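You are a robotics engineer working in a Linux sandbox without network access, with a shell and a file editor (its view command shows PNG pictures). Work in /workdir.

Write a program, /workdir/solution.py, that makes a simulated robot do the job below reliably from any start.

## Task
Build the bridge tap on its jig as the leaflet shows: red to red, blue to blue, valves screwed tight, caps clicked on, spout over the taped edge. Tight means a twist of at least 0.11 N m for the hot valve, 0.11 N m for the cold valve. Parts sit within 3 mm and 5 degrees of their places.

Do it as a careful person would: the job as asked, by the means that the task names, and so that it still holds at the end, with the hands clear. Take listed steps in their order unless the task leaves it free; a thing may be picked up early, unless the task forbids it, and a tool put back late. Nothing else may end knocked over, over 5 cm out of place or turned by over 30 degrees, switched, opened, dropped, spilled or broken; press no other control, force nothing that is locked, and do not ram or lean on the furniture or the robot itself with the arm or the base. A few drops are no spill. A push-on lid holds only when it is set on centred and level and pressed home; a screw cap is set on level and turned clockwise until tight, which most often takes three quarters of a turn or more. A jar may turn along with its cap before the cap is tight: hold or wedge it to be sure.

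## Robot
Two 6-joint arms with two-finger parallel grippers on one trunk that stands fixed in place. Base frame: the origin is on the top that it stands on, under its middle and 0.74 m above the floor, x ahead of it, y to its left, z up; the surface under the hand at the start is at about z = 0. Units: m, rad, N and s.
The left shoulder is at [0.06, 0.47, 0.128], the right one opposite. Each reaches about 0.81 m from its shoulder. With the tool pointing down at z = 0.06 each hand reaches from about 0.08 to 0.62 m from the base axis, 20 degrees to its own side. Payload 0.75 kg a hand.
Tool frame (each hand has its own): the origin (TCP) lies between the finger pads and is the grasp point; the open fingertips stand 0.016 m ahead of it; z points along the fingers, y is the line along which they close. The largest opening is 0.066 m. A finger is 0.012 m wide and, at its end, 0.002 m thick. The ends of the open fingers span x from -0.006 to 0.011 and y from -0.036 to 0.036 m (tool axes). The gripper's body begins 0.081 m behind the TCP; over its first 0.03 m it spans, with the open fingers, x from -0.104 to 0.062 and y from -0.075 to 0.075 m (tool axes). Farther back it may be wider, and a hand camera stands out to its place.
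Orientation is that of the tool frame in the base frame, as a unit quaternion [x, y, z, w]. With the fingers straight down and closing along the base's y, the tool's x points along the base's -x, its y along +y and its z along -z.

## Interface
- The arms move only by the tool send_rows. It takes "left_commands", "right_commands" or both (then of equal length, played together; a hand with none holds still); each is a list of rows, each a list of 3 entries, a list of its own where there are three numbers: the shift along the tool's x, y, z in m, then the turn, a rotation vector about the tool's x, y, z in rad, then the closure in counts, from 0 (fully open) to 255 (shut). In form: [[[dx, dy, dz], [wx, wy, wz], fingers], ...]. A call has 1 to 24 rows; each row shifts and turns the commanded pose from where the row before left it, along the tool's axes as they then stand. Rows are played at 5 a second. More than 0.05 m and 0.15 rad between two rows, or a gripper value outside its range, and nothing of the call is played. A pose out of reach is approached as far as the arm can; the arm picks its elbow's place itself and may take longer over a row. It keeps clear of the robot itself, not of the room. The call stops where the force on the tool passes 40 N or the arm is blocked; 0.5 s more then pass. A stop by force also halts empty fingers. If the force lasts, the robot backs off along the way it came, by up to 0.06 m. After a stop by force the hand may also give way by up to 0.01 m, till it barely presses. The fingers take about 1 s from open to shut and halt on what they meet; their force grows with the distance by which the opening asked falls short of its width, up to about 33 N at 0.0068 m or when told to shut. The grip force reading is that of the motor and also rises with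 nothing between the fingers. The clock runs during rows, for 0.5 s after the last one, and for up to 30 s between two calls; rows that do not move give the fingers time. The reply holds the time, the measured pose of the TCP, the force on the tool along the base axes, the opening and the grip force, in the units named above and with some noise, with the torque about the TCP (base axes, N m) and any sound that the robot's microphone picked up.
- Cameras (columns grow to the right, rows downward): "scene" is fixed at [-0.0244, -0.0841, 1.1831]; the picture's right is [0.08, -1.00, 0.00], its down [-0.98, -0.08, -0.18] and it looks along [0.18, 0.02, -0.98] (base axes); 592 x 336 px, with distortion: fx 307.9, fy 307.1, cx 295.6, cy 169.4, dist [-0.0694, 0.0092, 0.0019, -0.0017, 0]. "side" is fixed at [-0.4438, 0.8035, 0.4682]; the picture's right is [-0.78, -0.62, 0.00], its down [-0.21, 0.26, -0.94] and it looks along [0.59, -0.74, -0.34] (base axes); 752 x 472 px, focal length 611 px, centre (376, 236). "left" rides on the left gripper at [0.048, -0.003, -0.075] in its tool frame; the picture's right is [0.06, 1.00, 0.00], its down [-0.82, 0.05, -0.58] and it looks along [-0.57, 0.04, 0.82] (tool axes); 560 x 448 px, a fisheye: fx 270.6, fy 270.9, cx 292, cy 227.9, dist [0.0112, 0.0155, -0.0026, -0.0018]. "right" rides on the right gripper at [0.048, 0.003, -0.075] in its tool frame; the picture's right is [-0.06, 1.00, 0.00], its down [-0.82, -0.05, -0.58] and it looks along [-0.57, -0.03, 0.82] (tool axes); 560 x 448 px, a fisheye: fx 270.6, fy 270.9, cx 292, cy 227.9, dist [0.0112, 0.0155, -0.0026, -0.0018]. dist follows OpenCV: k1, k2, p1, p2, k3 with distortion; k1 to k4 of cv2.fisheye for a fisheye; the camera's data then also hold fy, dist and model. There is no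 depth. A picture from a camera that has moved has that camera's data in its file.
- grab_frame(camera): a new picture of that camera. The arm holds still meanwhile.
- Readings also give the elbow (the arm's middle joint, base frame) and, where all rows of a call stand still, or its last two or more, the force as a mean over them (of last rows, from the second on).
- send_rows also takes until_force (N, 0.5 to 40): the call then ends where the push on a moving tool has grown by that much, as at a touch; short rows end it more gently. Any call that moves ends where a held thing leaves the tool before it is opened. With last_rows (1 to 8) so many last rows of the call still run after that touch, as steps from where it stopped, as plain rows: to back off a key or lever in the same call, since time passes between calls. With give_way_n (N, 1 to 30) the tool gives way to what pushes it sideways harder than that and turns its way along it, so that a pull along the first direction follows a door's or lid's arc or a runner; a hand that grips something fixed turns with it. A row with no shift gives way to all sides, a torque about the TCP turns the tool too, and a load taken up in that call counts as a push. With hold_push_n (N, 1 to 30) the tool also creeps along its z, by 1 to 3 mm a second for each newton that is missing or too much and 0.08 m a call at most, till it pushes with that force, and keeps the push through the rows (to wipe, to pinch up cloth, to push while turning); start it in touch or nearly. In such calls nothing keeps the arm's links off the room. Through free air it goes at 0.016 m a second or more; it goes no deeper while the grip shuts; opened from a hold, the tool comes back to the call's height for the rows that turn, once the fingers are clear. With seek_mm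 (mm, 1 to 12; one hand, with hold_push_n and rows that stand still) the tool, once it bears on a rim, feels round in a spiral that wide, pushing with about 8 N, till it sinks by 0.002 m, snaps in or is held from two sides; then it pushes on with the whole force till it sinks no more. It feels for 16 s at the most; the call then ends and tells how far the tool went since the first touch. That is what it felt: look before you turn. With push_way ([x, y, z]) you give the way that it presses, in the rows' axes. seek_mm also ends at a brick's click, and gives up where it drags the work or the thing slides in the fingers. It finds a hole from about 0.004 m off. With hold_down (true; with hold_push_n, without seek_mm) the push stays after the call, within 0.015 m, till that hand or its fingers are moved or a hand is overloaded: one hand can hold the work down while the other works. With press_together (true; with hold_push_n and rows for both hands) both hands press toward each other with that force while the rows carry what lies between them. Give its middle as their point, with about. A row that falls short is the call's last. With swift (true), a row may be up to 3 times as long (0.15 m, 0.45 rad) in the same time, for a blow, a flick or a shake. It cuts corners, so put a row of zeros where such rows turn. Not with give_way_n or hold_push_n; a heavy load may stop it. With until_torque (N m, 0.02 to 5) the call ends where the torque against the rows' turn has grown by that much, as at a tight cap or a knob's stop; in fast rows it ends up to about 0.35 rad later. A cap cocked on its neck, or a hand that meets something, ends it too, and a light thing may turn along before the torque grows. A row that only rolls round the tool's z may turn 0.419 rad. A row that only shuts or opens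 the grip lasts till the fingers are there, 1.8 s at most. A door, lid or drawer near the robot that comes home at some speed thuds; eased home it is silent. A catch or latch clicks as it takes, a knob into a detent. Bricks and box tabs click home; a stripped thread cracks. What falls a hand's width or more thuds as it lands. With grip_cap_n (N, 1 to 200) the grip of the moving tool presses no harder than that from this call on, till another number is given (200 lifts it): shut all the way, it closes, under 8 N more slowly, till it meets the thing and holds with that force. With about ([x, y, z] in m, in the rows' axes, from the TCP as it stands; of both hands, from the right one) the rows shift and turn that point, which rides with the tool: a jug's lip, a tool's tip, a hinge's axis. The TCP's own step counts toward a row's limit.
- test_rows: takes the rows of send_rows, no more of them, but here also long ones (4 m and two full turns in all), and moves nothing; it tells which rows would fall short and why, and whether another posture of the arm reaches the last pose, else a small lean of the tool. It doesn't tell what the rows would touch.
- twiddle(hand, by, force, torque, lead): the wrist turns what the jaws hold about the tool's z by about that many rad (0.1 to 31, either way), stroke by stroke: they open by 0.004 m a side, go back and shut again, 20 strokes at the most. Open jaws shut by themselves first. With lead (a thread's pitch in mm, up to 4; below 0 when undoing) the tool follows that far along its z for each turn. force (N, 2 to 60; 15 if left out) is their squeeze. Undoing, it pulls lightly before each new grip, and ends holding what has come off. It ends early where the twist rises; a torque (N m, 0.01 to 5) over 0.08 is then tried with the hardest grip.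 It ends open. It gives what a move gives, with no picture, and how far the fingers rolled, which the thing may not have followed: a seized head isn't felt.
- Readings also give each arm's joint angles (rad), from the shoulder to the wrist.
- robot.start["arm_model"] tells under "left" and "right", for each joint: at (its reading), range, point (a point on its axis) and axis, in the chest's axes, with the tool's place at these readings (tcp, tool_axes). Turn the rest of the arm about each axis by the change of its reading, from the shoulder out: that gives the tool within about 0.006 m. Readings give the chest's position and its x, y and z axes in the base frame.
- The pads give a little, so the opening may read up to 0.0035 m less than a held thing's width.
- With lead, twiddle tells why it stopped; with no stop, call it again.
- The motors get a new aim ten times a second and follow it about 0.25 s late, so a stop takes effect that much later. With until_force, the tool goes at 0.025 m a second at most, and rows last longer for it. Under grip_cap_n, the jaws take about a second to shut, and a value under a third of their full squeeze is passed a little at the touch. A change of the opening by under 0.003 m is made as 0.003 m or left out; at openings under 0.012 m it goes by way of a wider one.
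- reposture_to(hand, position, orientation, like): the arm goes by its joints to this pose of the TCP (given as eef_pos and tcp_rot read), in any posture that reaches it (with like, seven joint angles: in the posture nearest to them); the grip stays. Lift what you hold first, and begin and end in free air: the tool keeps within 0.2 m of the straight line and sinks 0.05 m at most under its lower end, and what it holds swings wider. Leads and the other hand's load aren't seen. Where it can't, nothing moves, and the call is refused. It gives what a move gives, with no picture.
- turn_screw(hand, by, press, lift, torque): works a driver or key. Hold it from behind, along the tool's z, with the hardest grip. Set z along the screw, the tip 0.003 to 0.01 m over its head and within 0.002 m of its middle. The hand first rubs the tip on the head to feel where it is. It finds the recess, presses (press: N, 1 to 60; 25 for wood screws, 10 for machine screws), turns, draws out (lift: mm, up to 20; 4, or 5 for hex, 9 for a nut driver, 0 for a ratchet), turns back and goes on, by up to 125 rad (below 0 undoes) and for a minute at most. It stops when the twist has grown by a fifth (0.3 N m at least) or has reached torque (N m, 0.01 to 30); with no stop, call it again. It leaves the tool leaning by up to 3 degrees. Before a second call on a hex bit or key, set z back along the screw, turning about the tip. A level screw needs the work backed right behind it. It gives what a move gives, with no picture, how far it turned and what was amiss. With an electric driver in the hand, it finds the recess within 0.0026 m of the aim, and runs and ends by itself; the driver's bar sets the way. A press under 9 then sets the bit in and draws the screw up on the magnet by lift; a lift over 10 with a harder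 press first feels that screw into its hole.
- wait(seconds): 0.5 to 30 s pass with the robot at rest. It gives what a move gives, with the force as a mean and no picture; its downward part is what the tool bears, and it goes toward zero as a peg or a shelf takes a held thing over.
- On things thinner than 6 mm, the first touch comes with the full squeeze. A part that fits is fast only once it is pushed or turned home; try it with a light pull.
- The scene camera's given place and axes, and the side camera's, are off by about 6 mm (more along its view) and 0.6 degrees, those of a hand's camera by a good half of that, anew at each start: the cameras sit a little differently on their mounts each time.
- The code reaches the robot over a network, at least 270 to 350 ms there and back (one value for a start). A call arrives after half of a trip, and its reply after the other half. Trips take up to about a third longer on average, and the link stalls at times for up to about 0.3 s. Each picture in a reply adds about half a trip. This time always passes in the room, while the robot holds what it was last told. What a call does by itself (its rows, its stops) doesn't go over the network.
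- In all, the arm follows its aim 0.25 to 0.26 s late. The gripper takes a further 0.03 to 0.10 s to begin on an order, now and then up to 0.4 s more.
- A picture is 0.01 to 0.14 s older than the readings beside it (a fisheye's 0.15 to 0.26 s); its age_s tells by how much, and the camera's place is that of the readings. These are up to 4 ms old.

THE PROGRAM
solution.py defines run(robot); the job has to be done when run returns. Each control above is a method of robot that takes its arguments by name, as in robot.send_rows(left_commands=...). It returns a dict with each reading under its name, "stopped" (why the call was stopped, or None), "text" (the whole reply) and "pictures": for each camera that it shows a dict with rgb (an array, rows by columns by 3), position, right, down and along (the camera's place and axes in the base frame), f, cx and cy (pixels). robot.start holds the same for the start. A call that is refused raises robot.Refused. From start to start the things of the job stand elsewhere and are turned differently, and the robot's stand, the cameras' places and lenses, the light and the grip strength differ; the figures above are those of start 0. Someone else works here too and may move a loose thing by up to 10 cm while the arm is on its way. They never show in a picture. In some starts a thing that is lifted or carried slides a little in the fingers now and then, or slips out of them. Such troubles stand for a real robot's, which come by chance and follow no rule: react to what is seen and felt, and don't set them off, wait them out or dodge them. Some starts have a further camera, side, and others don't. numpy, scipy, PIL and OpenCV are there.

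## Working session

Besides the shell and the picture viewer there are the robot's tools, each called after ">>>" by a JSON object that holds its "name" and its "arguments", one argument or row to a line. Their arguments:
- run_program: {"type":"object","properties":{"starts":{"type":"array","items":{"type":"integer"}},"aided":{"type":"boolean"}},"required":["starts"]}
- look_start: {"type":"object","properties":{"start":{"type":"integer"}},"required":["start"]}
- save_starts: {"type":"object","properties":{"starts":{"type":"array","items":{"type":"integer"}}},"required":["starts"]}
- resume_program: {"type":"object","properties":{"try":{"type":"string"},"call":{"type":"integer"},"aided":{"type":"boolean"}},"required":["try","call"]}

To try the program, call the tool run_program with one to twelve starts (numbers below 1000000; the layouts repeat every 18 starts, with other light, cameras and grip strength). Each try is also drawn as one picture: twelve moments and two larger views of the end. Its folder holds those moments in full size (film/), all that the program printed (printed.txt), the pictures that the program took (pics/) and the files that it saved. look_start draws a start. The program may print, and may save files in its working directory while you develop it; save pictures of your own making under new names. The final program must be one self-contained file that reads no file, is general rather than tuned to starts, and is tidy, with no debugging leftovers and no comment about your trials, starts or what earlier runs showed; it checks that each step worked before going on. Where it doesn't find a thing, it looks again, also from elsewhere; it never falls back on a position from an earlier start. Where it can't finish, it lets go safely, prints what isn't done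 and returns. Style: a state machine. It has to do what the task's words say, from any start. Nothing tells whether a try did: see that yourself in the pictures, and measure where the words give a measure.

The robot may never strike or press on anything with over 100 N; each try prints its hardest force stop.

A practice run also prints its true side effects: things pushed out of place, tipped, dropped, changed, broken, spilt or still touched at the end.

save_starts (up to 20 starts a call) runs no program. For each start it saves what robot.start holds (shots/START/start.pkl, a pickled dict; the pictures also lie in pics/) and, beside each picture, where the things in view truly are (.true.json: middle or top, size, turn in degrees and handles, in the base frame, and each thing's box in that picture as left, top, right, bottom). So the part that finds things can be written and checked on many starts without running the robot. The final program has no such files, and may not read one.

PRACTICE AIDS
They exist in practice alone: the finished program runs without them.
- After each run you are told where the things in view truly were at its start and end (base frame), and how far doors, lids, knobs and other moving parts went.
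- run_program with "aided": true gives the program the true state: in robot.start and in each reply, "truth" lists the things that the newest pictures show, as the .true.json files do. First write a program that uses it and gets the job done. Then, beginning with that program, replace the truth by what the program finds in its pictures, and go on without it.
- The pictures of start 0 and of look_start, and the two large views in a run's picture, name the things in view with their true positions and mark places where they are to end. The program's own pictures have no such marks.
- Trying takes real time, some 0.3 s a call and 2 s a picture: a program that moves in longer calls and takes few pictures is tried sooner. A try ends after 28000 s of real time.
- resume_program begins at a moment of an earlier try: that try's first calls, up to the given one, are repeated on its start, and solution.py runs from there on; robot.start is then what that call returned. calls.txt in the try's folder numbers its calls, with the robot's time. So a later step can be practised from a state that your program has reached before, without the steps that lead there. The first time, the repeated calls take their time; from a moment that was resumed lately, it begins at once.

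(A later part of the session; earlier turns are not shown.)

```bash
cd /workdir && cat dev/devlog.py dev/aided.py dev/lib.py dev/mk.sh dev/mkres.py dev/lostset.py; ls dev
```

```text
import pickle, time, traceback
np.set_printoptions(precision=1, suppress=True, linewidth=200)
LOG = []
U6 = np.array([1e3] * 3 + [1 / DEG] * 3)
class Spy:
    def __init__(self, robot):
        self._r = robot; self.start = robot.start; self.Refused = robot.Refused; self.truth = robot.start.get('truth'); self.n = 0; self.t = 0; self.tag = ''
    def __getattr__(self, name):
        def f(**kw):
            r = getattr(self._r, name)(**kw); self.n += 1; self.t = r.get('time', self.t)
            if r.get('truth'): self.truth = r['truth']
            if name == 'grab_frame':
                p = dict(r['pictures'][kw['camera']]); p['png'] = cv2.imencode('.png', p.pop('rgb'))[1].tobytes()
                LOG.append(dict(n=self.n, kind='pic', cam=kw['camera'], pic=p, truth=r.get('truth'), tag=self.tag, fits=[]))
            else:
                LOG.append(dict(n=self.n, kind=name, kw=kw, tag=self.tag, truth=[{k: t.get(k) for k in ('name', 'centre', 'yaw', 'tilt', 'foot_top_z')} for t in r.get('truth') or []], r={k: v for k, v in r.items() if k not in ('pictures', 'truth')}))
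                h = kw.get('hand') or ('left' if 'left_commands' in kw else 'right')
                extra = [l for l in r['text'].split('\n') if not l.startswith(('time', 'left_', 'right_', 'chest')) and 'joints allow' not in l]
                opts = {k: (np.round(v, 2).tolist() if k != 'hand' else v) for k, v in kw.items() if not k.endswith('commands') and k != 'push_way'}
                if extra or r['stopped'] or 'hold_push_n' in kw: say(f'  #{self.n} {opts} {extra} F={r[h + "_contact_force"]} w={r[h + "_grip_width"]} z={r[h + "_eef_pos"][2]}'.replace('; the commanded pose is now the measured one', ''))
            return r
        return f
LINES = []
def say(*a): LINES.append(' '.join(map(str, a)))
_look = Hand.look
def _spy_look(self):
    v = _look(self); LOG[-1].update(pose=v.pose.copy(), joints=v.joints, opening=v.opening, mount=self.mount, errors=self.errors.copy()); v.entry = LOG[-1]; return v
Hand.look = _spy_look
_search = search_shape
def search_shape(view, shape, guess, doubt, radius, starts=None, screens=(), unslid=()):
    f = _search(view, shape, guess, doubt, radius, starts, screens, unslid)
    name = next((k.name for k in PINCHES if k.shape is shape), 'assembly')
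    d = (view.pose @ f.pose)[:3, 3] - (view.pose @ guess)[:3, 3]
    if hasattr(view, 'entry'): view.entry['fits'].append(dict(name=name, pose=f.pose, guess=guess, score=f.score, doubt=doubt))
    say(f'  #{LOG[-1]["n"]} fit {name} {f.score:.2f} n={f.count} sur={((f.score - f.worth) / 0.004) ** 0.5:.1f} d={d * 1e3} r={turn_vector((view.pose @ f.pose @ inverse(view.pose @ guess))[:3, :3]) / DEG}')
    return f
_settle = Hand.settle
def _spy_settle(self, goal, point, tolerance, tries=4):
    n = len(LOG); r0 = apply(self.pose, point) - apply(goal, point); r = _settle(self, goal, point, tolerance, tries)
    say(f'  settle {len(LOG) - n}x', r0 * 1e3, -r * 1e3, turn_vector(self.pose[:3, :3] @ goal[:3, :3].T) / DEG); return r
Hand.settle = _spy_settle
def spy_states(job, names):
    for name in names:
        def wrap_state(f=getattr(job, name), name=name):
            def g():
                job.robot.tag = name + ':' + (job.step.name if job.step else ''); n = len(LINES); say(f'[{job.robot.n} t={job.robot.t:.0f}] {job.robot.tag}')
                SNAPS[job.robot.n] = (name, snapshot(job)); r = f()
                if name == 'plan': m = job.move; say(f'  {m.hand.side} tilt {angle_between(m.grip[:3, 2], -UP) / DEG:.0f}{"f" if m.grip[2, 0] > 0.01 else ""} price {m.price:.1f} final {m.final} w {m.pinch.width * 1e3:.0f}+{(m.opening - m.pinch.width) * 1e3:.0f}')
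                if name == 'grasp': say(f'  width {job.hand.opening * 1e3:.1f} F {job.hand.read("contact_force")}')
                if len(LINES) == n + 1: LINES.pop()
                return r
            g.__name__ = name; return g
        setattr(job, name, wrap_state())
def dump(**extra):
    pickle.dump(dict(log=LOG, snaps=SNAPS, **extra), open('log.pkl', 'wb')); open('trace.txt', 'w').write('\n'.join(LINES) + '\n')
STATES = 'release tick_off overview examine put_back calibrate search choose plan approach grasp set_down bring align enter withdraw insert screw click check revisit recover inspect nudge give_up finish'.split()
import io, base64
SNAPS = {}; SNAP = None
def pinches_of(k): return PINCHES[k] + [RIGHTING_PINCHES.get(k)]
class _P(pickle.Pickler):
    def persistent_id(self, o):
        if isinstance(o, Kind): return ('kind', o.name)
        if isinstance(o, Spy): return ('robot', '')
        if isinstance(o, Pinch): return next(('pinch', k.name, pinches_of(k).index(o)) for k in PINCHES if o in pinches_of(k))
        if isinstance(o, type) and globals().get(o.__name__) is o and o.__module__ == Kind.__module__: return ('class', o.__name__)
def snapshot(job):
    d = {k: v for k, v in job.__dict__.items() if not callable(v)}; b = io.BytesIO(); _P(b).dump(d); return b.getvalue()
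def unsnap(data, spy):
    class U(pickle.Unpickler):
        def persistent_load(self, p): return next(k if p[0] == 'kind' else pinches_of(k)[p[2]] for k in PINCHES if k.name == p[1]) if p[0] in ('kind', 'pinch') else spy if p[0] == 'robot' else globals()[p[1]]
    return U(io.BytesIO(data)).load()
def resume(robot):
    spy = Spy(robot); spy.n = SNAP[2]; job = DevJob.__new__(DevJob); job.__dict__.update(unsnap(base64.b64decode(SNAP[1]), spy)); return job
def truth_near(job, kind, point):
    T = [t for t in job.robot.truth or [] if KINDS.get(t['name']) is kind]
    return min(T, key=lambda t: length(np.array(t['centre'][:2]) - point[:2]), default=None)
class DevJob(Job):
    def calibrate(self):
        r = super().calibrate()
        say('jig', self.jig[:3, 3] * 1e3, *[h.errors * 1e3 for h in self.hands]); say('furniture', {k: (v[:2, 3] * 1e3, round(heading(v) / DEG)) for k, v in self.furniture.items()})
        return r
    def take_stock(self, sightings, level):
        super().take_stock(sightings, level)
        for p in sightings:
            t = truth_near(self, p.kind, p.middle); d = length(np.array(t['centre'][:2]) - p.middle[:2]) * 1e3 if t else 999
            say(f'  #{LOG[-1]["n"]} SEEN {p.kind.name} {p.colour} {p.middle * 1e3} lean {lean_of(p.pose) / DEG:.0f} merit {p.merit:.2f}', 'kept' if p in self.parts else 'ignored', 'sure' if p.sure else '',
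                '' if not self.robot.truth else f'true {d:.0f} mm {t["name"]} tilt {t["tilt"]}' if d < 30 else 'FALSE')
    def enter(self):
        r = super().enter(); say('  entered', r.__name__, 'depth %.1f' % ((self.step.entry - self.height()) * 1e3), 'lean %.1f' % (angle_between((self.hand.pose @ self.held)[:3, 2], UP) / DEG)); return r
    def let_go(self):
        if self.move.final: say('  foot-seat', twist_of(inverse(self.seat) @ self.hand.pose @ self.held)[:3] * 1e3, 'lean %.1f' % (angle_between((self.hand.pose @ self.held)[:3, 2], UP) / DEG))
        super().let_go()
    def tighten(self):
        n = len(LOG); r = super().tighten(); say('  TIGHTEN', r, [e['r'][self.hand.side + '_wrist_torque'][2] for e in LOG[n:]], self.hand.opening); return r
    def count(self, trouble):
        say('  TROUBLE', trouble); return super().count(trouble)
    def check(self):
        s = self.part.pose; k = self.part.kind; r = super().check(); c = truth_near(self, k, s[:3, 3])
        say('  CHECK', 'seen', (SEATED[-1] * U6 if k is not CAP else 'click'), r.__name__, *(['TRUTH', c['name'], np.array(c['centre']) * 1e3, c['foot_top_z'], 'yaw', c['yaw'], 'tilt', c['tilt']] if c else []))
        return r
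SEATED = []; _seated = sight_seated
def sight_seated(view, kind, seat, rises, screens):
    pose, fit = _seated(view, kind, seat, rises, screens); SEATED.append(twist_of(inverse(seat) @ pose)); return pose, fit
_find = find_parts
def find_parts(view, spots, kinds, toppled):
    if hasattr(view, 'entry'): view.entry.update(spots=spots, kinds=[k.name for k in kinds], toppled=toppled and toppled.kind.name)
    n = len(LINES); t = time.process_time(); r = _find(view, spots, kinds, toppled); del LINES[n:]
    if hasattr(view, 'entry'): view.entry['fits'] = [dict(name=p.kind.name, pose=inverse(view.pose) @ p.pose, score=p.merit) for p in r]
    say(f'  #{LOG[-1]["n"]} view at', view.pose[:3, 3] * 1e3, len(spots), 'spots', len(kinds), 'kinds', '%.1f s' % (time.process_time() - t)); return r
def run(robot):
    job = resume(robot) if SNAP else DevJob(Spy(robot)); spy_states(job, [s for s in STATES if hasattr(job, s)])
    if SNAP:
        first, overview = getattr(job, SNAP[0]), job.overview
        def once(): job.overview = overview; return first
        job.overview = once
    try: job.run()
    except Exception as e: say(traceback.format_exc()[-700:]); print('ENDED', job.robot.tag, repr(e))
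    dump(jig=job.jig)
import glob as _g
for _f in sorted(_g.glob('/workdir/src/[a-z]_*.py')):
    exec(compile(open(_f).read(),_f,'exec'),globals())
from util import *
import time
np.set_printoptions(precision=3,suppress=True,linewidth=200)
def overlay(view,items,k=3,box=None,gamma=0.8,pad=14):
    cs=[Contour(view,it[0],it[1],it[2] if len(it)>2 else ()) for it in items]
    if box is None:
        a=np.vstack([c.pixels for c in cs]+[np.zeros((0,2))])
        if not len(a): a=np.array([[280,200.]])
        box=[*(a.min(0)-pad).clip(0).astype(int),*(a.max(0)+pad).astype(int)]
    x0,y0,x1,y1=box
    im=zoom((255*(view.rgb[y0:y1,x0:x1]/255.)**gamma).astype(np.uint8),k)
    for c in cs:
        for p in c.pixels:
            q=((p-[x0,y0]+0.5)*k-0.5)
            cv2.circle(im,(int(round(q[0])),int(round(q[1]))),1 if k>2 else 0,(0,255,0),-1)
    return im
def dark_mask(v):
    g=cv2.GaussianBlur(v.rgb,(0,0),1.5).astype(float);m=(g.max(2)<85)&(g.max(2)-g.min(2)<22)
    m=cv2.morphologyEx(m.astype(np.uint8),cv2.MORPH_OPEN,np.ones((7,7),np.uint8))
    n,lab=cv2.connectedComponents(m);keep=np.unique(lab[-60:][m[-60:]>0])
    m=np.isin(lab,keep)
    v.usable&=cv2.dilate(m.astype(np.uint8),np.ones((7,7),np.uint8))==0
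def refine_dims(build,D,obs,free,iters=4,reach=2.0,prior=2.0,verbose=True):
    """obs: list of dict(view,pose,doubt,guess[,screens]); joint Gauss-Newton with poses eliminated"""
    D=np.array(D,float);D0=D.copy()
    for it in range(iters):
        S=build(D);Sd=[]
        for j in free:
            E=D.copy();E[j]+=0.002;Sd.append(build(E))
        H=np.eye(len(free))/prior**2;g=-(D-D0)[free]/prior**2;sc=[]
        for o in obs:
            v=o['view'];f=fit_shape(v,S,o['guess'],o['doubt'],start=o['pose'],reaches=(reach,1.5),screens=o.get('screens',()));o['pose']=X=f.pose;o['fit']=f;sc.append(f.score)
            eye=inverse(X)[:3,3];rows=S.edges(eye);c=Contour(v,S,X,o.get('screens',()))
            if len(c.points)<12: continue
            idx=[np.abs(rows[:,:3]-p).sum(1).argmin() for p in c.points]
            off,lev=c.nearest_edges(v,reach);seen=apply(X,c.points)
            slope=np.stack([((v.project(seen+1e-5*a)-c.pixels)*c.normals).sum(1)/1e-5 for a in X[:3,:3].T],1)
            Jp=np.hstack([slope,np.cross(c.points,slope)]);Jd=[]
            for s2 in Sd:
                r2=s2.edges(eye)
                Jd.append(((r2[idx,:3]-c.points)*slope).sum(1)/0.002 if len(r2)==len(rows) else np.zeros(len(idx)))
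            Jd=np.array(Jd).T
            w=c.weights*lev/(1+(off/(0.5*reach))**2)**2
            P=np.linalg.inv(o['doubt']);st=twist_of(inverse(o['guess'])@X)
            A=(Jp.T*w)@Jp+P;B=(Jp.T*w)@Jd;gp=(Jp.T*w)@off-P@st
            H+=(Jd.T*w)@Jd-B.T@np.linalg.solve(A,B);g+=(Jd.T*w)@off-B.T@np.linalg.solve(A,gp)
        D[free]+=1.4*np.linalg.solve(H,g)
        if verbose and (it in(0,iters-2,iters-1)): print(np.round(D,2).tolist(),'score %.3f'%np.mean(sc))
    if verbose: print(' sd',np.round(np.sqrt(np.diag(np.linalg.inv(H))),2).tolist())
    return D
def V(e):
    p=dict(e['pic']);p['rgb']=cv2.imdecode(np.frombuffer(p['png'],np.uint8),1);v=View(p);v.pose=e.get('pose',v.told);v.entry=e
    v.screens=[(finger_shape(e['opening']-0.0004),inverse(e['mount']))] if 'mount' in e else []
    return v
import os,json
if os.path.exists('/workdir/my/a.png'): os.remove('/workdir/my/a.png')
def shot_truth(n):
    T={}
    for f in _g.glob(f'/workdir/shots/{n%18}/pics/*.true.json'):
        j=json.load(open(f))
        for t in (j if isinstance(j,list) else j['things']): T[(t['name'],tuple(t['centre']))]=t
    return list(T.values())
#!/bin/bash
cd /workdir; cat src/[a-z]_*.py dev/devlog.py dev/truthy.py dev/$1 > solution.py; python3 -m py_compile solution.py
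# usage: mkres.py run start call devfile [state] -> solution.py that resumes from the snapshot taken at that call
import sys,base64,glob; sys.path.insert(0,'/workdir/dev')
from util import *
run,s,call,dev=int(sys.argv[1]),int(sys.argv[2]),int(sys.argv[3]),sys.argv[4]
S=loadrun(run,s)['snaps']
if call not in S: print([(k,v[0]) for k,v in S.items() if abs(k-call)<25]);sys.exit(1)
name,blob=S[call];name=sys.argv[5] if len(sys.argv)>5 else name
src=''.join(open(f).read() for f in sorted(glob.glob('/workdir/src/[a-z]_*.py'))+['/workdir/dev/'+f for f in ['devlog.py','truthy.py',*dev.split('+')]])
src+=f'\nSNAP=({name!r},{base64.b64encode(blob).decode()!r},{call})\n'
open('/workdir/solution.py','w').write(src);compile(src,'s','exec');print('resumes at',name)
from off import *
exec(open('truthy.py').read())
def state(s):
    """the job of run 024 at the time of the loss, with the true places"""
    job,L=rebuild(24,s)
    for p in true_parts(shot_truth(s)):
        p.pose=p.pose if p.kind is not SPOUT else job.furniture['parts board']@SPOUT_ON_BOARD
        job.remember(p,True)
    for st in job.steps[:{111:4,114:6}[s]]:
        job.choose();job.place(job.part,job.jig@st.seat);st.done=True
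    job.choose();job.lost=job.part;job.forget(job.part)
    def move(kind,old,new):
        p=min((p for p in job.parts if p.kind is kind),key=lambda p:length(p.middle[:2]-old));job.place(p,new)
    if s==111: move(HANDLE,np.array([.243,-.149]),shift(.242,-.1486)@about_z(118*DEG))
    if s==114: move(CAP,np.array([.163,.114]),shift(.163,.114))
    return job,L,np.array({111:(0.278,-0.139,0),114:(0.106,0.063,0)}[s])
aided.py
base0.py
cal_24_111.pkl
cal_24_114.pkl
calib.pkl
calls.py
d1.py
d10.py
d11.py
d12.py
d13.py
d2.py
d3.py
d4.py
d5.py
d6.py
d7.py
d8.py
d9.py
devlog.py
e1.py
e2.py
e3.py
e4.py
e5.py
ed1.py
ed2.py
exp1.py
exp2.py
exp3.py
exp4.py
exp5.py
exp6.py
exp_common.py
f.txt
fake.py
l.txt
lib.py
lostset.py
m1.txt
m2.txt
mc.py
mc_old1.txt
mc_old2.txt
mcd.py
mk.sh
mkexp.py
mkres.py
off.py
p1.py
p10.py
p11.py
p12.py
p13.py
p14.py
p15.py
p2.py
p3.py
p4.py
p5.py
p6.py
p7.py
p8.py
p9.py
q1.py
q2.py
q3.py
q4.py
q5.py
r.txt
refit.py
s1.py
s2.py
scenes.pkl
show.py
snap.py
sub.py
surveys.pkl
surveys.py
t1.py
t10.py
t11.py
t12.py
t13.py
t14.py
t15.py
t16.py
t17.py
t18.py
t19.py
t2.py
t20.py
t21.py
t22.py
t23.py
t3.py
t4.py
t5.py
t6.py
t7.py
t8.py
t9.py
t_cal.py
t_cal2.py
t_cal3.py
t_fing.py
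t_fing2.py
t_fric.py
t_jig.py
topple.py
topple2.py
toppled.pkl
tr1.py
tr2.py
truthy.py
u1.py
u2.py
u3.py
u4.py
u5.py
u6.py
u7.py
util.py
```

```bash
cd /workdir && cat src/f_hand.py src/h_sight.py
```

```text
# ---------------------------------------------------------------- one hand: calibration, moving, looking

JOINT_PLAY = np.array([2.0, 21.0, 6.5, 1.8, 3.3, 1.3]) * 1e-3
JOINT_JERK = np.array([2.0, 3.5, 3.5, 2.0, 2.2, 2.5]) * 1e-3
JOINT_SETS = [[j for j in range(6) if bits >> j & 1] for bits in range(64)]
EASE = 0.6
ERROR_SPREAD = np.array([8, 8, 8, 60, 35, 40, 3, 3, 5, 5, 5, 5, 1.5, 1.5, 2, 4, 4, 1]) * 1e-3
JOINT_SWEEP = np.array([0.5, 0.5, 0.4, 0.2, 0.22, 0.15])
RAISE = np.array([0, 1.0, 0, 0, 0, 0])
TRAVEL_GAP = 0.022
STILL = [[0.0, 0.0, 0.0], [0.0, 0.0, 0.0]]


class Trouble(Exception):
    """A step did not go as planned."""


def way_length(stretches):
    return np.linalg.norm(np.diff(sum(stretches, []), axis=0) * JOINT_SWEEP, axis=1).sum()


class Hand:
    """An arm with its gripper and camera. Poses given to it and taken from it are true ones, in the base frame.

    The errors are six joint offsets, a twist of the camera on its mount and a twist of the arm's foot.
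    The lead is how far each motor's aim lies ahead of its joint, within the play that friction leaves."""

    def __init__(self, robot, side, room):
        self.robot, self.side, self.room = robot, side, room
        self.reply = {name: value for name, value in robot.start.items() if name != "pictures"}
        self.linkage = Linkage(robot.start["arm_model"][side], np.array(robot.start["chest position"]))
        self.joints = self.read_joints()
        self.given_mount = inverse(self.linkage.forward(self.joints)) @ View(robot.start["pictures"][side]).told
        self.errors = np.zeros(18)
        self.lead = np.zeros(6)
        self.closure = 0
        self.load = []
        self.sounds = []

    def read(self, name):
        return np.array(self.reply[f"{self.side}_{name}"], float)

    def read_joints(self):
        """The joint angles as read, refined by the finer reading of the tool's place."""
        joints = np.delete(self.read("joint angles"), 2)
        places = self.linkage.links(joints + np.vstack([np.zeros(6), 1e-6 * np.eye(6)]))[2]
        return joints + np.linalg.pinv((places[1:] - places[0]).T / 1e-6, rcond=0.1) @ (self.read("eef_pos") - places[0])

    def foot(self, errors):
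        return frame(self.linkage.shoulder) @ nudge(errors[12:]) @ frame(-self.linkage.shoulder)

    def pose_at(self, joints, errors=None):
        errors = self.errors if errors is None else errors
        return self.foot(errors) @ self.linkage.forward(joints + errors[:6])

    def camera_at(self, joints, errors):
        return self.pose_at(joints, errors) @ self.given_mount @ nudge(errors[6:12])

    def joints_for(self, pose):
        return self.linkage.solve(inverse(self.foot(self.errors)) @ pose) - self.errors[:6]

    @property
    def pose(self):
        return self.pose_at(self.joints)

    @property
    def mount(self):
        return self.given_mount @ nudge(self.errors[6:12])

    @property
    def opening(self):
        return float(self.read("grip_width"))

    def gaps(self, joints, opening, load=(), without=(), room=None):
        """How far the arm, the hand and its load stay from the room and from the upper arm, for rows of joint angles."""
        elbow, wrist, place, axes = self.linkage.links(joints + self.errors[:6])
        local = np.vstack([hand_balls(opening), *load])
        hand = local[:, :3] @ axes.transpose(0, 2, 1) + place[:, None]
        forearm = np.stack([elbow + share * (wrist - elbow) for share in np.linspace(0, 1, 7)], 1)
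        upper = np.stack([elbow + share * (self.linkage.shoulder - elbow) for share in (0.2, 0.4, 0.6, 0.8)], 1)
        own = np.linalg.norm(hand[:, :, None] - upper[:, None], axis=3).min(2) - local[:, 3] - 0.055
        centres = apply(self.foot(self.errors), np.concatenate([hand, forearm, upper[:, :2]], 1))
        radii = np.broadcast_to(np.r_[local[:, 3], np.full(9, 0.036)], centres.shape[:2])
        return np.minimum((room or self.room).gaps(np.dstack([centres, radii]), without), own.min(1))

    @property
    def play(self):
        return JOINT_PLAY * [1, min(0.1 + 2.4 * abs(wrist_reach(self.joints)), 1), 1, 1, 1, 1]

    def call(self, control, aim=None, **arguments):
        """Uses one of the robot's controls and takes in the readings; gives the reason of a stop, or None."""
        aim = self.joints + self.lead if aim is None else aim
        try:
            self.reply = getattr(self.robot, control)(**arguments)
        except self.robot.Refused as refusal:
            raise Trouble(f"the robot refused a call: {refusal}") from refusal
        self.sounds.append(str(self.reply.get("heard", "")))
        self.joints = self.read_joints()
        aim = self.joints if self.reply["stopped"] or "hold_push_n" in arguments else aim
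        self.lead = np.clip(aim - self.joints, -self.play, self.play)
        return self.reply["stopped"]

    def send(self, rows, aim=None, **options):
        return self.call("send_rows", aim, **{f"{self.side}_commands": [[*row, self.closure] for row in rows]}, **options)

    def follow(self, path, rest=1, **options):
        """Plays joint angles, one set a row, each motor aiming ahead by its play; then eases the aim off."""
        play, first = self.play, self.joints
        aims, lead, last = [self.joints + self.lead], self.lead, self.joints
        for joints in path:
            share = np.minimum(np.abs(joints - last) / (0.05 * play + 3e-4), 1) ** 2
            lead, last = lead + share * (np.sign(joints - last) * play - lead), joints
            aims.append(joints + lead)
        if rest:
            lead = np.clip(lead, -EASE * play, EASE * play)
            aims += [aims[-1]] * rest + [last + lead]
        steps = [aims[0]]
        for aim in aims[1:]:
            step = twist_of(inverse(self.linkage.forward(steps[-1])) @ self.linkage.forward(aim))
            count = int(max(length(step[:3]) / 0.044, length(step[3:]) / 0.14)) + 1
            steps += list(np.linspace(steps[-1], aim, count + 1)[1:])
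        poses = [self.linkage.forward(aim) for aim in steps]
        rows = [twist_of(inverse(a) @ b).reshape(2, 3).tolist() for a, b in zip(poses, poses[1:])]
        for chunk in np.array_split(np.arange(len(rows)), (len(rows) + 23) // 24):
            stop = self.send([rows[i] for i in chunk], steps[chunk[-1] + 1], **options)
            if stop:
                return stop
        self.lead = np.where((self.joints - first) * np.sign(last - first) > 2.5e-3, lead, self.lead)
        return None

    def line(self, start, goal, step):
        """Joint angles along a straight line of the tool."""
        way = twist_of(inverse(start) @ goal)
        count = int(max(length(way[:3]) / step, length(way[3:]) / min(5 * step, 0.12))) + 1
        return np.array([self.joints_for(start @ nudge(way * (i + 1) / count)) for i in range(count)])

    def glide(self, goal, step=0.02, **options):
        path = self.line(self.pose, goal, step)
        if joint_margin(path[-1]) < -0.06 or np.abs(np.diff(np.vstack([self.joints, path]), axis=0)).max() > 0.8:
            raise Trouble(f"the {self.side} arm cannot go straight to its goal")
        return self.follow(path, **options)

    def back_off(self, distance, way=None):
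        """Draws back along the fingers, or another way, as far as the joints allow."""
        way = -self.pose[:3, 2] if way is None else way
        goal = frame(distance * way) @ self.pose
        for _ in range(3):
            path = self.line(self.pose, goal, 0.012)
            jumps = np.abs(np.diff(np.vstack([self.joints, path]), axis=0)).max(1)
            path = path[np.cumsum((joint_margin(path) < -0.06) | (jumps > 0.8)) == 0]
            if not len(path) or self.follow(path) or (self.pose_at(path[-1]) - self.pose)[:3, 3] @ way < 0.006:
                break

    def leg(self, start, end, step):
        """Joint angles from start to end, so many that no part of the hand moves much more than the step."""
        travel = length((end - start) * JOINT_SWEEP)
        return np.linspace(start, end, int(travel / step) + 2)

    def route(self, goal, care):
        """Corners of a way to these joint angles that keeps clear of the room, the farther the more care, or None."""
        ends = np.array([self.joints, goal])
        end_gaps = self.gaps(ends, self.opening, self.load)

        def free(a, b):
            joints = self.leg(a, b, 0.012)
            away = np.linalg.norm((joints[:, None] - ends) * JOINT_SWEEP, axis=2)
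            needed = np.minimum((np.minimum(end_gaps * care, end_gaps) - 1.5 * MM + 0.08 * care * away).min(1), TRAVEL_GAP * care)
            return joint_margin(joints[1:-1]).min(initial=0) >= min(joint_margin(ends).min(), 0) and bool(
                (self.gaps(joints, self.opening, self.load) >= needed).all())

        def ways_out(end):
            pose = self.pose_at(end)
            lifted = [self.joints_for(shift(z=rise) @ pose) for rise in (0.04, 0.09, 0.16)]
            lifted += [self.joints_for(pose @ shift(z=-back)) for back in (0.04, 0.09)]
            firsts = [[]] + [[joints] for joints in lifted if joint_margin(joints) > 0 and free(end, joints)]
            raised = [first + [(first or [end])[0] - angle * RAISE] for first in firsts for angle in (0.15, 0.35, 0.6)]
            return firsts + [way for way in raised if joint_margin(way[-1]) > 0 and free(([end] + way)[-2], way[-1])]

        if free(*ends):
            return list(ends)
        outs, ins = ways_out(ends[0]), ways_out(ends[1])
        ways = [([ends[0], *out], [], [*into[::-1], ends[1]]) for out in outs for into in ins]
        chance = np.random.default_rng(len(ways))
        detours = [(out, [(out[-1] + into[0]) / 2 - 0.3 * RAISE + chance.normal(size=6) * [0.4, 0.4, 0.4, 0.5, 0.4, 1.0]], into)
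                   for out, _, into in (ways[i] for i in chance.integers(len(ways), size=200))]
        for out, via, into in sorted(ways, key=way_length) + sorted(detours, key=way_length):
            middle = [out[-1], *via, into[0]]
            if all(joint_margin(joints) > 0 for joints in via) and all(map(free, middle, middle[1:])):
                return out + via + into
        return None

    def way_to(self, goal):
        joints = self.joints_for(goal)
        cares = (1.0, 0.6, 0.35) if joint_margin(joints) > -0.03 else ()
        return next(filter(None, (self.route(joints, care) for care in cares)), None)

    def travel(self, goal, rest=1):
        """Goes to a pose on a free way, starting and ending gently."""
        corners = self.way_to(goal)
        if corners is None:
            raise Trouble(f"the {self.side} arm finds no free way")
        path = []
        for start, end in zip(corners, corners[1:]):
            shares = np.linspace(0, 1, len(self.leg(start, end, 0.036)) + 1)[1:]
            path += list(start + (shares - 0.09 * np.sin(2 * np.pi * shares))[:, None] * (end - start))
        stop = self.follow(path, rest)
        if stop or length(self.pose[:3, 3] - goal[:3, 3]) > 0.03:
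            raise Trouble(f"the {self.side} arm did not arrive ({stop or 'it fell short'})")

    def correction(self, goal, point, tolerance):
        """The joint changes that bring a point of the tool nearest to where the goal has it. A joint jerks as it
        breaks free, so only those move that do more good than harm. The tolerance is in mm and degrees."""
        weights = 1 / (np.array(tolerance)[[0, 0, 1, 2, 2, 3]] * ([MM] * 3 + [DEG] * 3))

        def miss(joints):
            pose = self.pose_at(joints)
            return weights * np.r_[apply(goal, point) - apply(pose, point), turn_vector(goal[:3, :3] @ pose[:3, :3].T)]

        error = miss(self.joints)
        slopes = np.stack([(error - miss(self.joints + 1e-6 * way)) / 1e-6 for way in np.eye(6)], 1)
        best, least = np.zeros(6), error @ error - 0.5
        for moved in JOINT_SETS[1:]:
            change = np.zeros(6)
            change[moved] = np.linalg.lstsq(slopes[:, moved], error, rcond=None)[0]
            cost = np.square(error - slopes @ change).sum() + np.square(slopes * JOINT_JERK)[:, moved].sum()
            if cost < least:
                best, least = change, cost
        return best

    def settle(self, goal, point, tolerance, tries=4):
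        """Corrects what friction has left; gives what is still missing at that point of the tool."""
        for _ in range(tries):
            change = self.correction(goal, point, tolerance)
            count = int(length(change * JOINT_SWEEP) / 0.005) + 1
            if not change.any() or self.follow(np.linspace(self.joints, self.joints + change, count + 1)[1:]):
                break
        return apply(goal, point) - apply(self.pose, point)

    def roll(self, angle, step, **options):
        """Turns the tool about its own axis, by a step a row."""
        count = int(np.ceil(abs(angle) / step - 1e-6))
        for chunk in np.array_split(np.arange(count), (count + 23) // 24) if count > 0 else ():
            stop = self.send([[[0.0, 0.0, 0.0], [0.0, 0.0, angle / count]]] * len(chunk), **options)
            if stop:
                return stop
        return None

    def press(self, force, **options):
        """Pushes straight down with a force; that leaves the shoulder's aim at the low end of its play."""
        self.send([STILL] * 7, hold_push_n=force, push_way=(-self.pose[2, :3]).tolist(), **options)
        self.lead = self.play * RAISE

    def relax(self):
        """Brings the motors' aims back to where the joints stand, so that the hand does not plunge when it lets go."""
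        step = inverse(self.linkage.forward(self.joints + self.lead)) @ self.linkage.forward(self.joints)
        self.send([twist_of(step).reshape(2, 3).tolist()], self.joints)

    def set_opening(self, width, **options):
        self.closure = int(np.clip(round(255 * (1 - width / FULL_OPENING)), 0, 255))
        return self.send([STILL], **options)

    def look(self):
        """A new picture of the hand's camera, with the fingers' roots blanked out."""
        view = View(self.robot.grab_frame(camera=self.side)["pictures"][self.side])
        view.joints, view.opening, view.pose = self.joints, self.opening, self.pose @ self.mount
        view.screens = [(finger_shape(self.opening + FINGER_SHADE), inverse(self.mount))]
        blank = np.zeros(view.usable.shape, np.uint8)
        for sign in (1, -1):
            corners = np.array([(x, sign * (y + self.opening / MM / 2), z) for x, z in FINGER_ROOT for y in (2, 17, 32, 50)])
            pixels = view.project(apply(inverse(self.mount), corners * MM))
            cv2.fillConvexPoly(blank, cv2.convexHull(np.rint(pixels).astype(np.int32)), 1)
        view.usable &= blank == 0
        return view


FINGER_SHADE = -0.4 * MM
FINGER_ROOT = [(21, -37), (28, -42), (31, -52), (25, -70), (-25, -48), (-25, -70)]


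# ---------------------------------------------------------------- measuring a part whose place is roughly known

def doubt_about(pivot, pose, shifts, turns):
    """A covariance in a shape's own frame, from standard deviations along and about the axes of a pivot."""
    matrix = carry(inverse(pose) @ pivot)
    return matrix @ spread(np.array(shifts), np.array(turns)) @ matrix.T


def search_shape(view, shape, guess, doubt, radius, starts=None, screens=(), unslid=()):
    """The best fit of a shape near a guess in the camera's frame, sliding the starts up to so many pixels first."""
    screens = [*view.screens, *screens]
    hits = [hit for start in starts or [guess] for hit in slide_shape(view, shape, start, radius, 2, screens)]
    slid = [start for _, start in sorted(hits, key=lambda hit: -hit[0])[:3]]
    fits = [fit_shape(view, shape, guess, doubt, start, (5, 3.5, 2.5, 1.5, 1.2), screens) for start in (*slid, *unslid)]
    return max(fits, key=lambda fit: fit.worth, default=Fit(guess))


def sight_resting(view, part, stray=8):
    """Fits a part that rests on the table or on its board; gives its pose in the base frame and the fit."""
    kind, back = part.kind, inverse(view.pose)
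    pivot = frame(apply(part.pose, kind.middle))
    lean, rise = (4, 2) if kind.toppled(part.pose) or kind in (VALVE, SPOUT) else (0.3, 0.7)
    doubt = doubt_about(pivot, part.pose, (stray, stray, rise), (lean, lean, 8))
    yaws = np.array([-2, -1, 0, 1, 2] if kind.symmetry or lean > 1 else [0]) * 0.004 / kind.span
    starts = [back @ pivot @ about_z(yaw) @ inverse(pivot) @ part.pose for yaw in yaws]
    fit = search_shape(view, kind.shape, back @ part.pose, doubt, 2.5 * stray * MM / view.pixel_size(part.middle), starts)
    return view.pose @ fit.pose, fit


def right_way_up(view, part, fit):
    """The pose and fit of a cap or handle, or those of the same part turned over if the hole in its foot says so."""
    pose, other = sight_resting(view, part.turned_over(), 3)
    better = other.evidence > fit.evidence + 1 if part.kind is CAP else other.score > fit.score - 0.05 and upside_down(pose)
    return (pose, other) if better else (part.pose, fit)


def sight_held(view, hand, kind, held, height, screens):
    """Fits the part between the fingers, where it may have swung, or slid down by up to its height over what is below.

    Gives its pose in the tool's frame and the fit."""
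    back, down, fits = inverse(hand.mount), -hand.pose[2, :3] * [1, 0, 1], []
    for slid in np.arange(0, np.clip(height, 0.001, 0.013), 0.006):
        guess = frame(slid * down) @ held
        doubt = doubt_about(frame(PINCH), guess, (2.5, 0.6, 2.5), (1.5, 5, 3))
        starts = [back @ frame(PINCH) @ about_y(angle * DEG) @ frame(-PINCH) @ guess for angle in (-10, -5, 0, 5, 10)]
        fits.append(search_shape(view, kind.shape, back @ guess, doubt, 18, starts, screens, starts))
    fit = max(fits, key=lambda fit: fit.worth + 0.04 * (fit is fits[0]))
    return hand.mount @ fit.pose, fit


def sight_assembly(view, shape, pose, site, screens=()):
    """Fits the jig with what is on it; gives its pose in the base frame as seen from here, and the fit."""
    doubt = doubt_about(site, pose, (1.2, 1.2, 0.8), (0.15, 0.15, 0.15))
    fit = search_shape(view, shape, inverse(view.pose) @ pose, doubt, 6, screens=screens)
    return view.pose @ fit.pose, fit


def sight_seated(view, kind, seat, rises, screens):
    """Fits a part that is on its seat, or stuck above it by one of the rises; gives its pose in the base frame and the fit."""
    back = inverse(view.pose)
    yaws = {VALVE: (-20, 0, 20), HANDLE: range(-40, 45, 10), SPOUT: range(-12, 13, 4)}.get(kind, (0,))
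    doubt = doubt_about(seat, seat, (0.7, 0.7, 4), (2, 2, 0.5 if kind is BODY else 10))
    fits = [search_shape(view, kind.shape, back @ shift(z=rise) @ seat, doubt, 4,
                         [back @ shift(z=rise) @ seat @ about_z(yaw * DEG) for yaw in yaws], screens) for rise in rises]
    fit = max(fits, key=lambda fit: fit.worth + 0.08 * (fit is fits[0]))
    return view.pose @ fit.pose, fit
```

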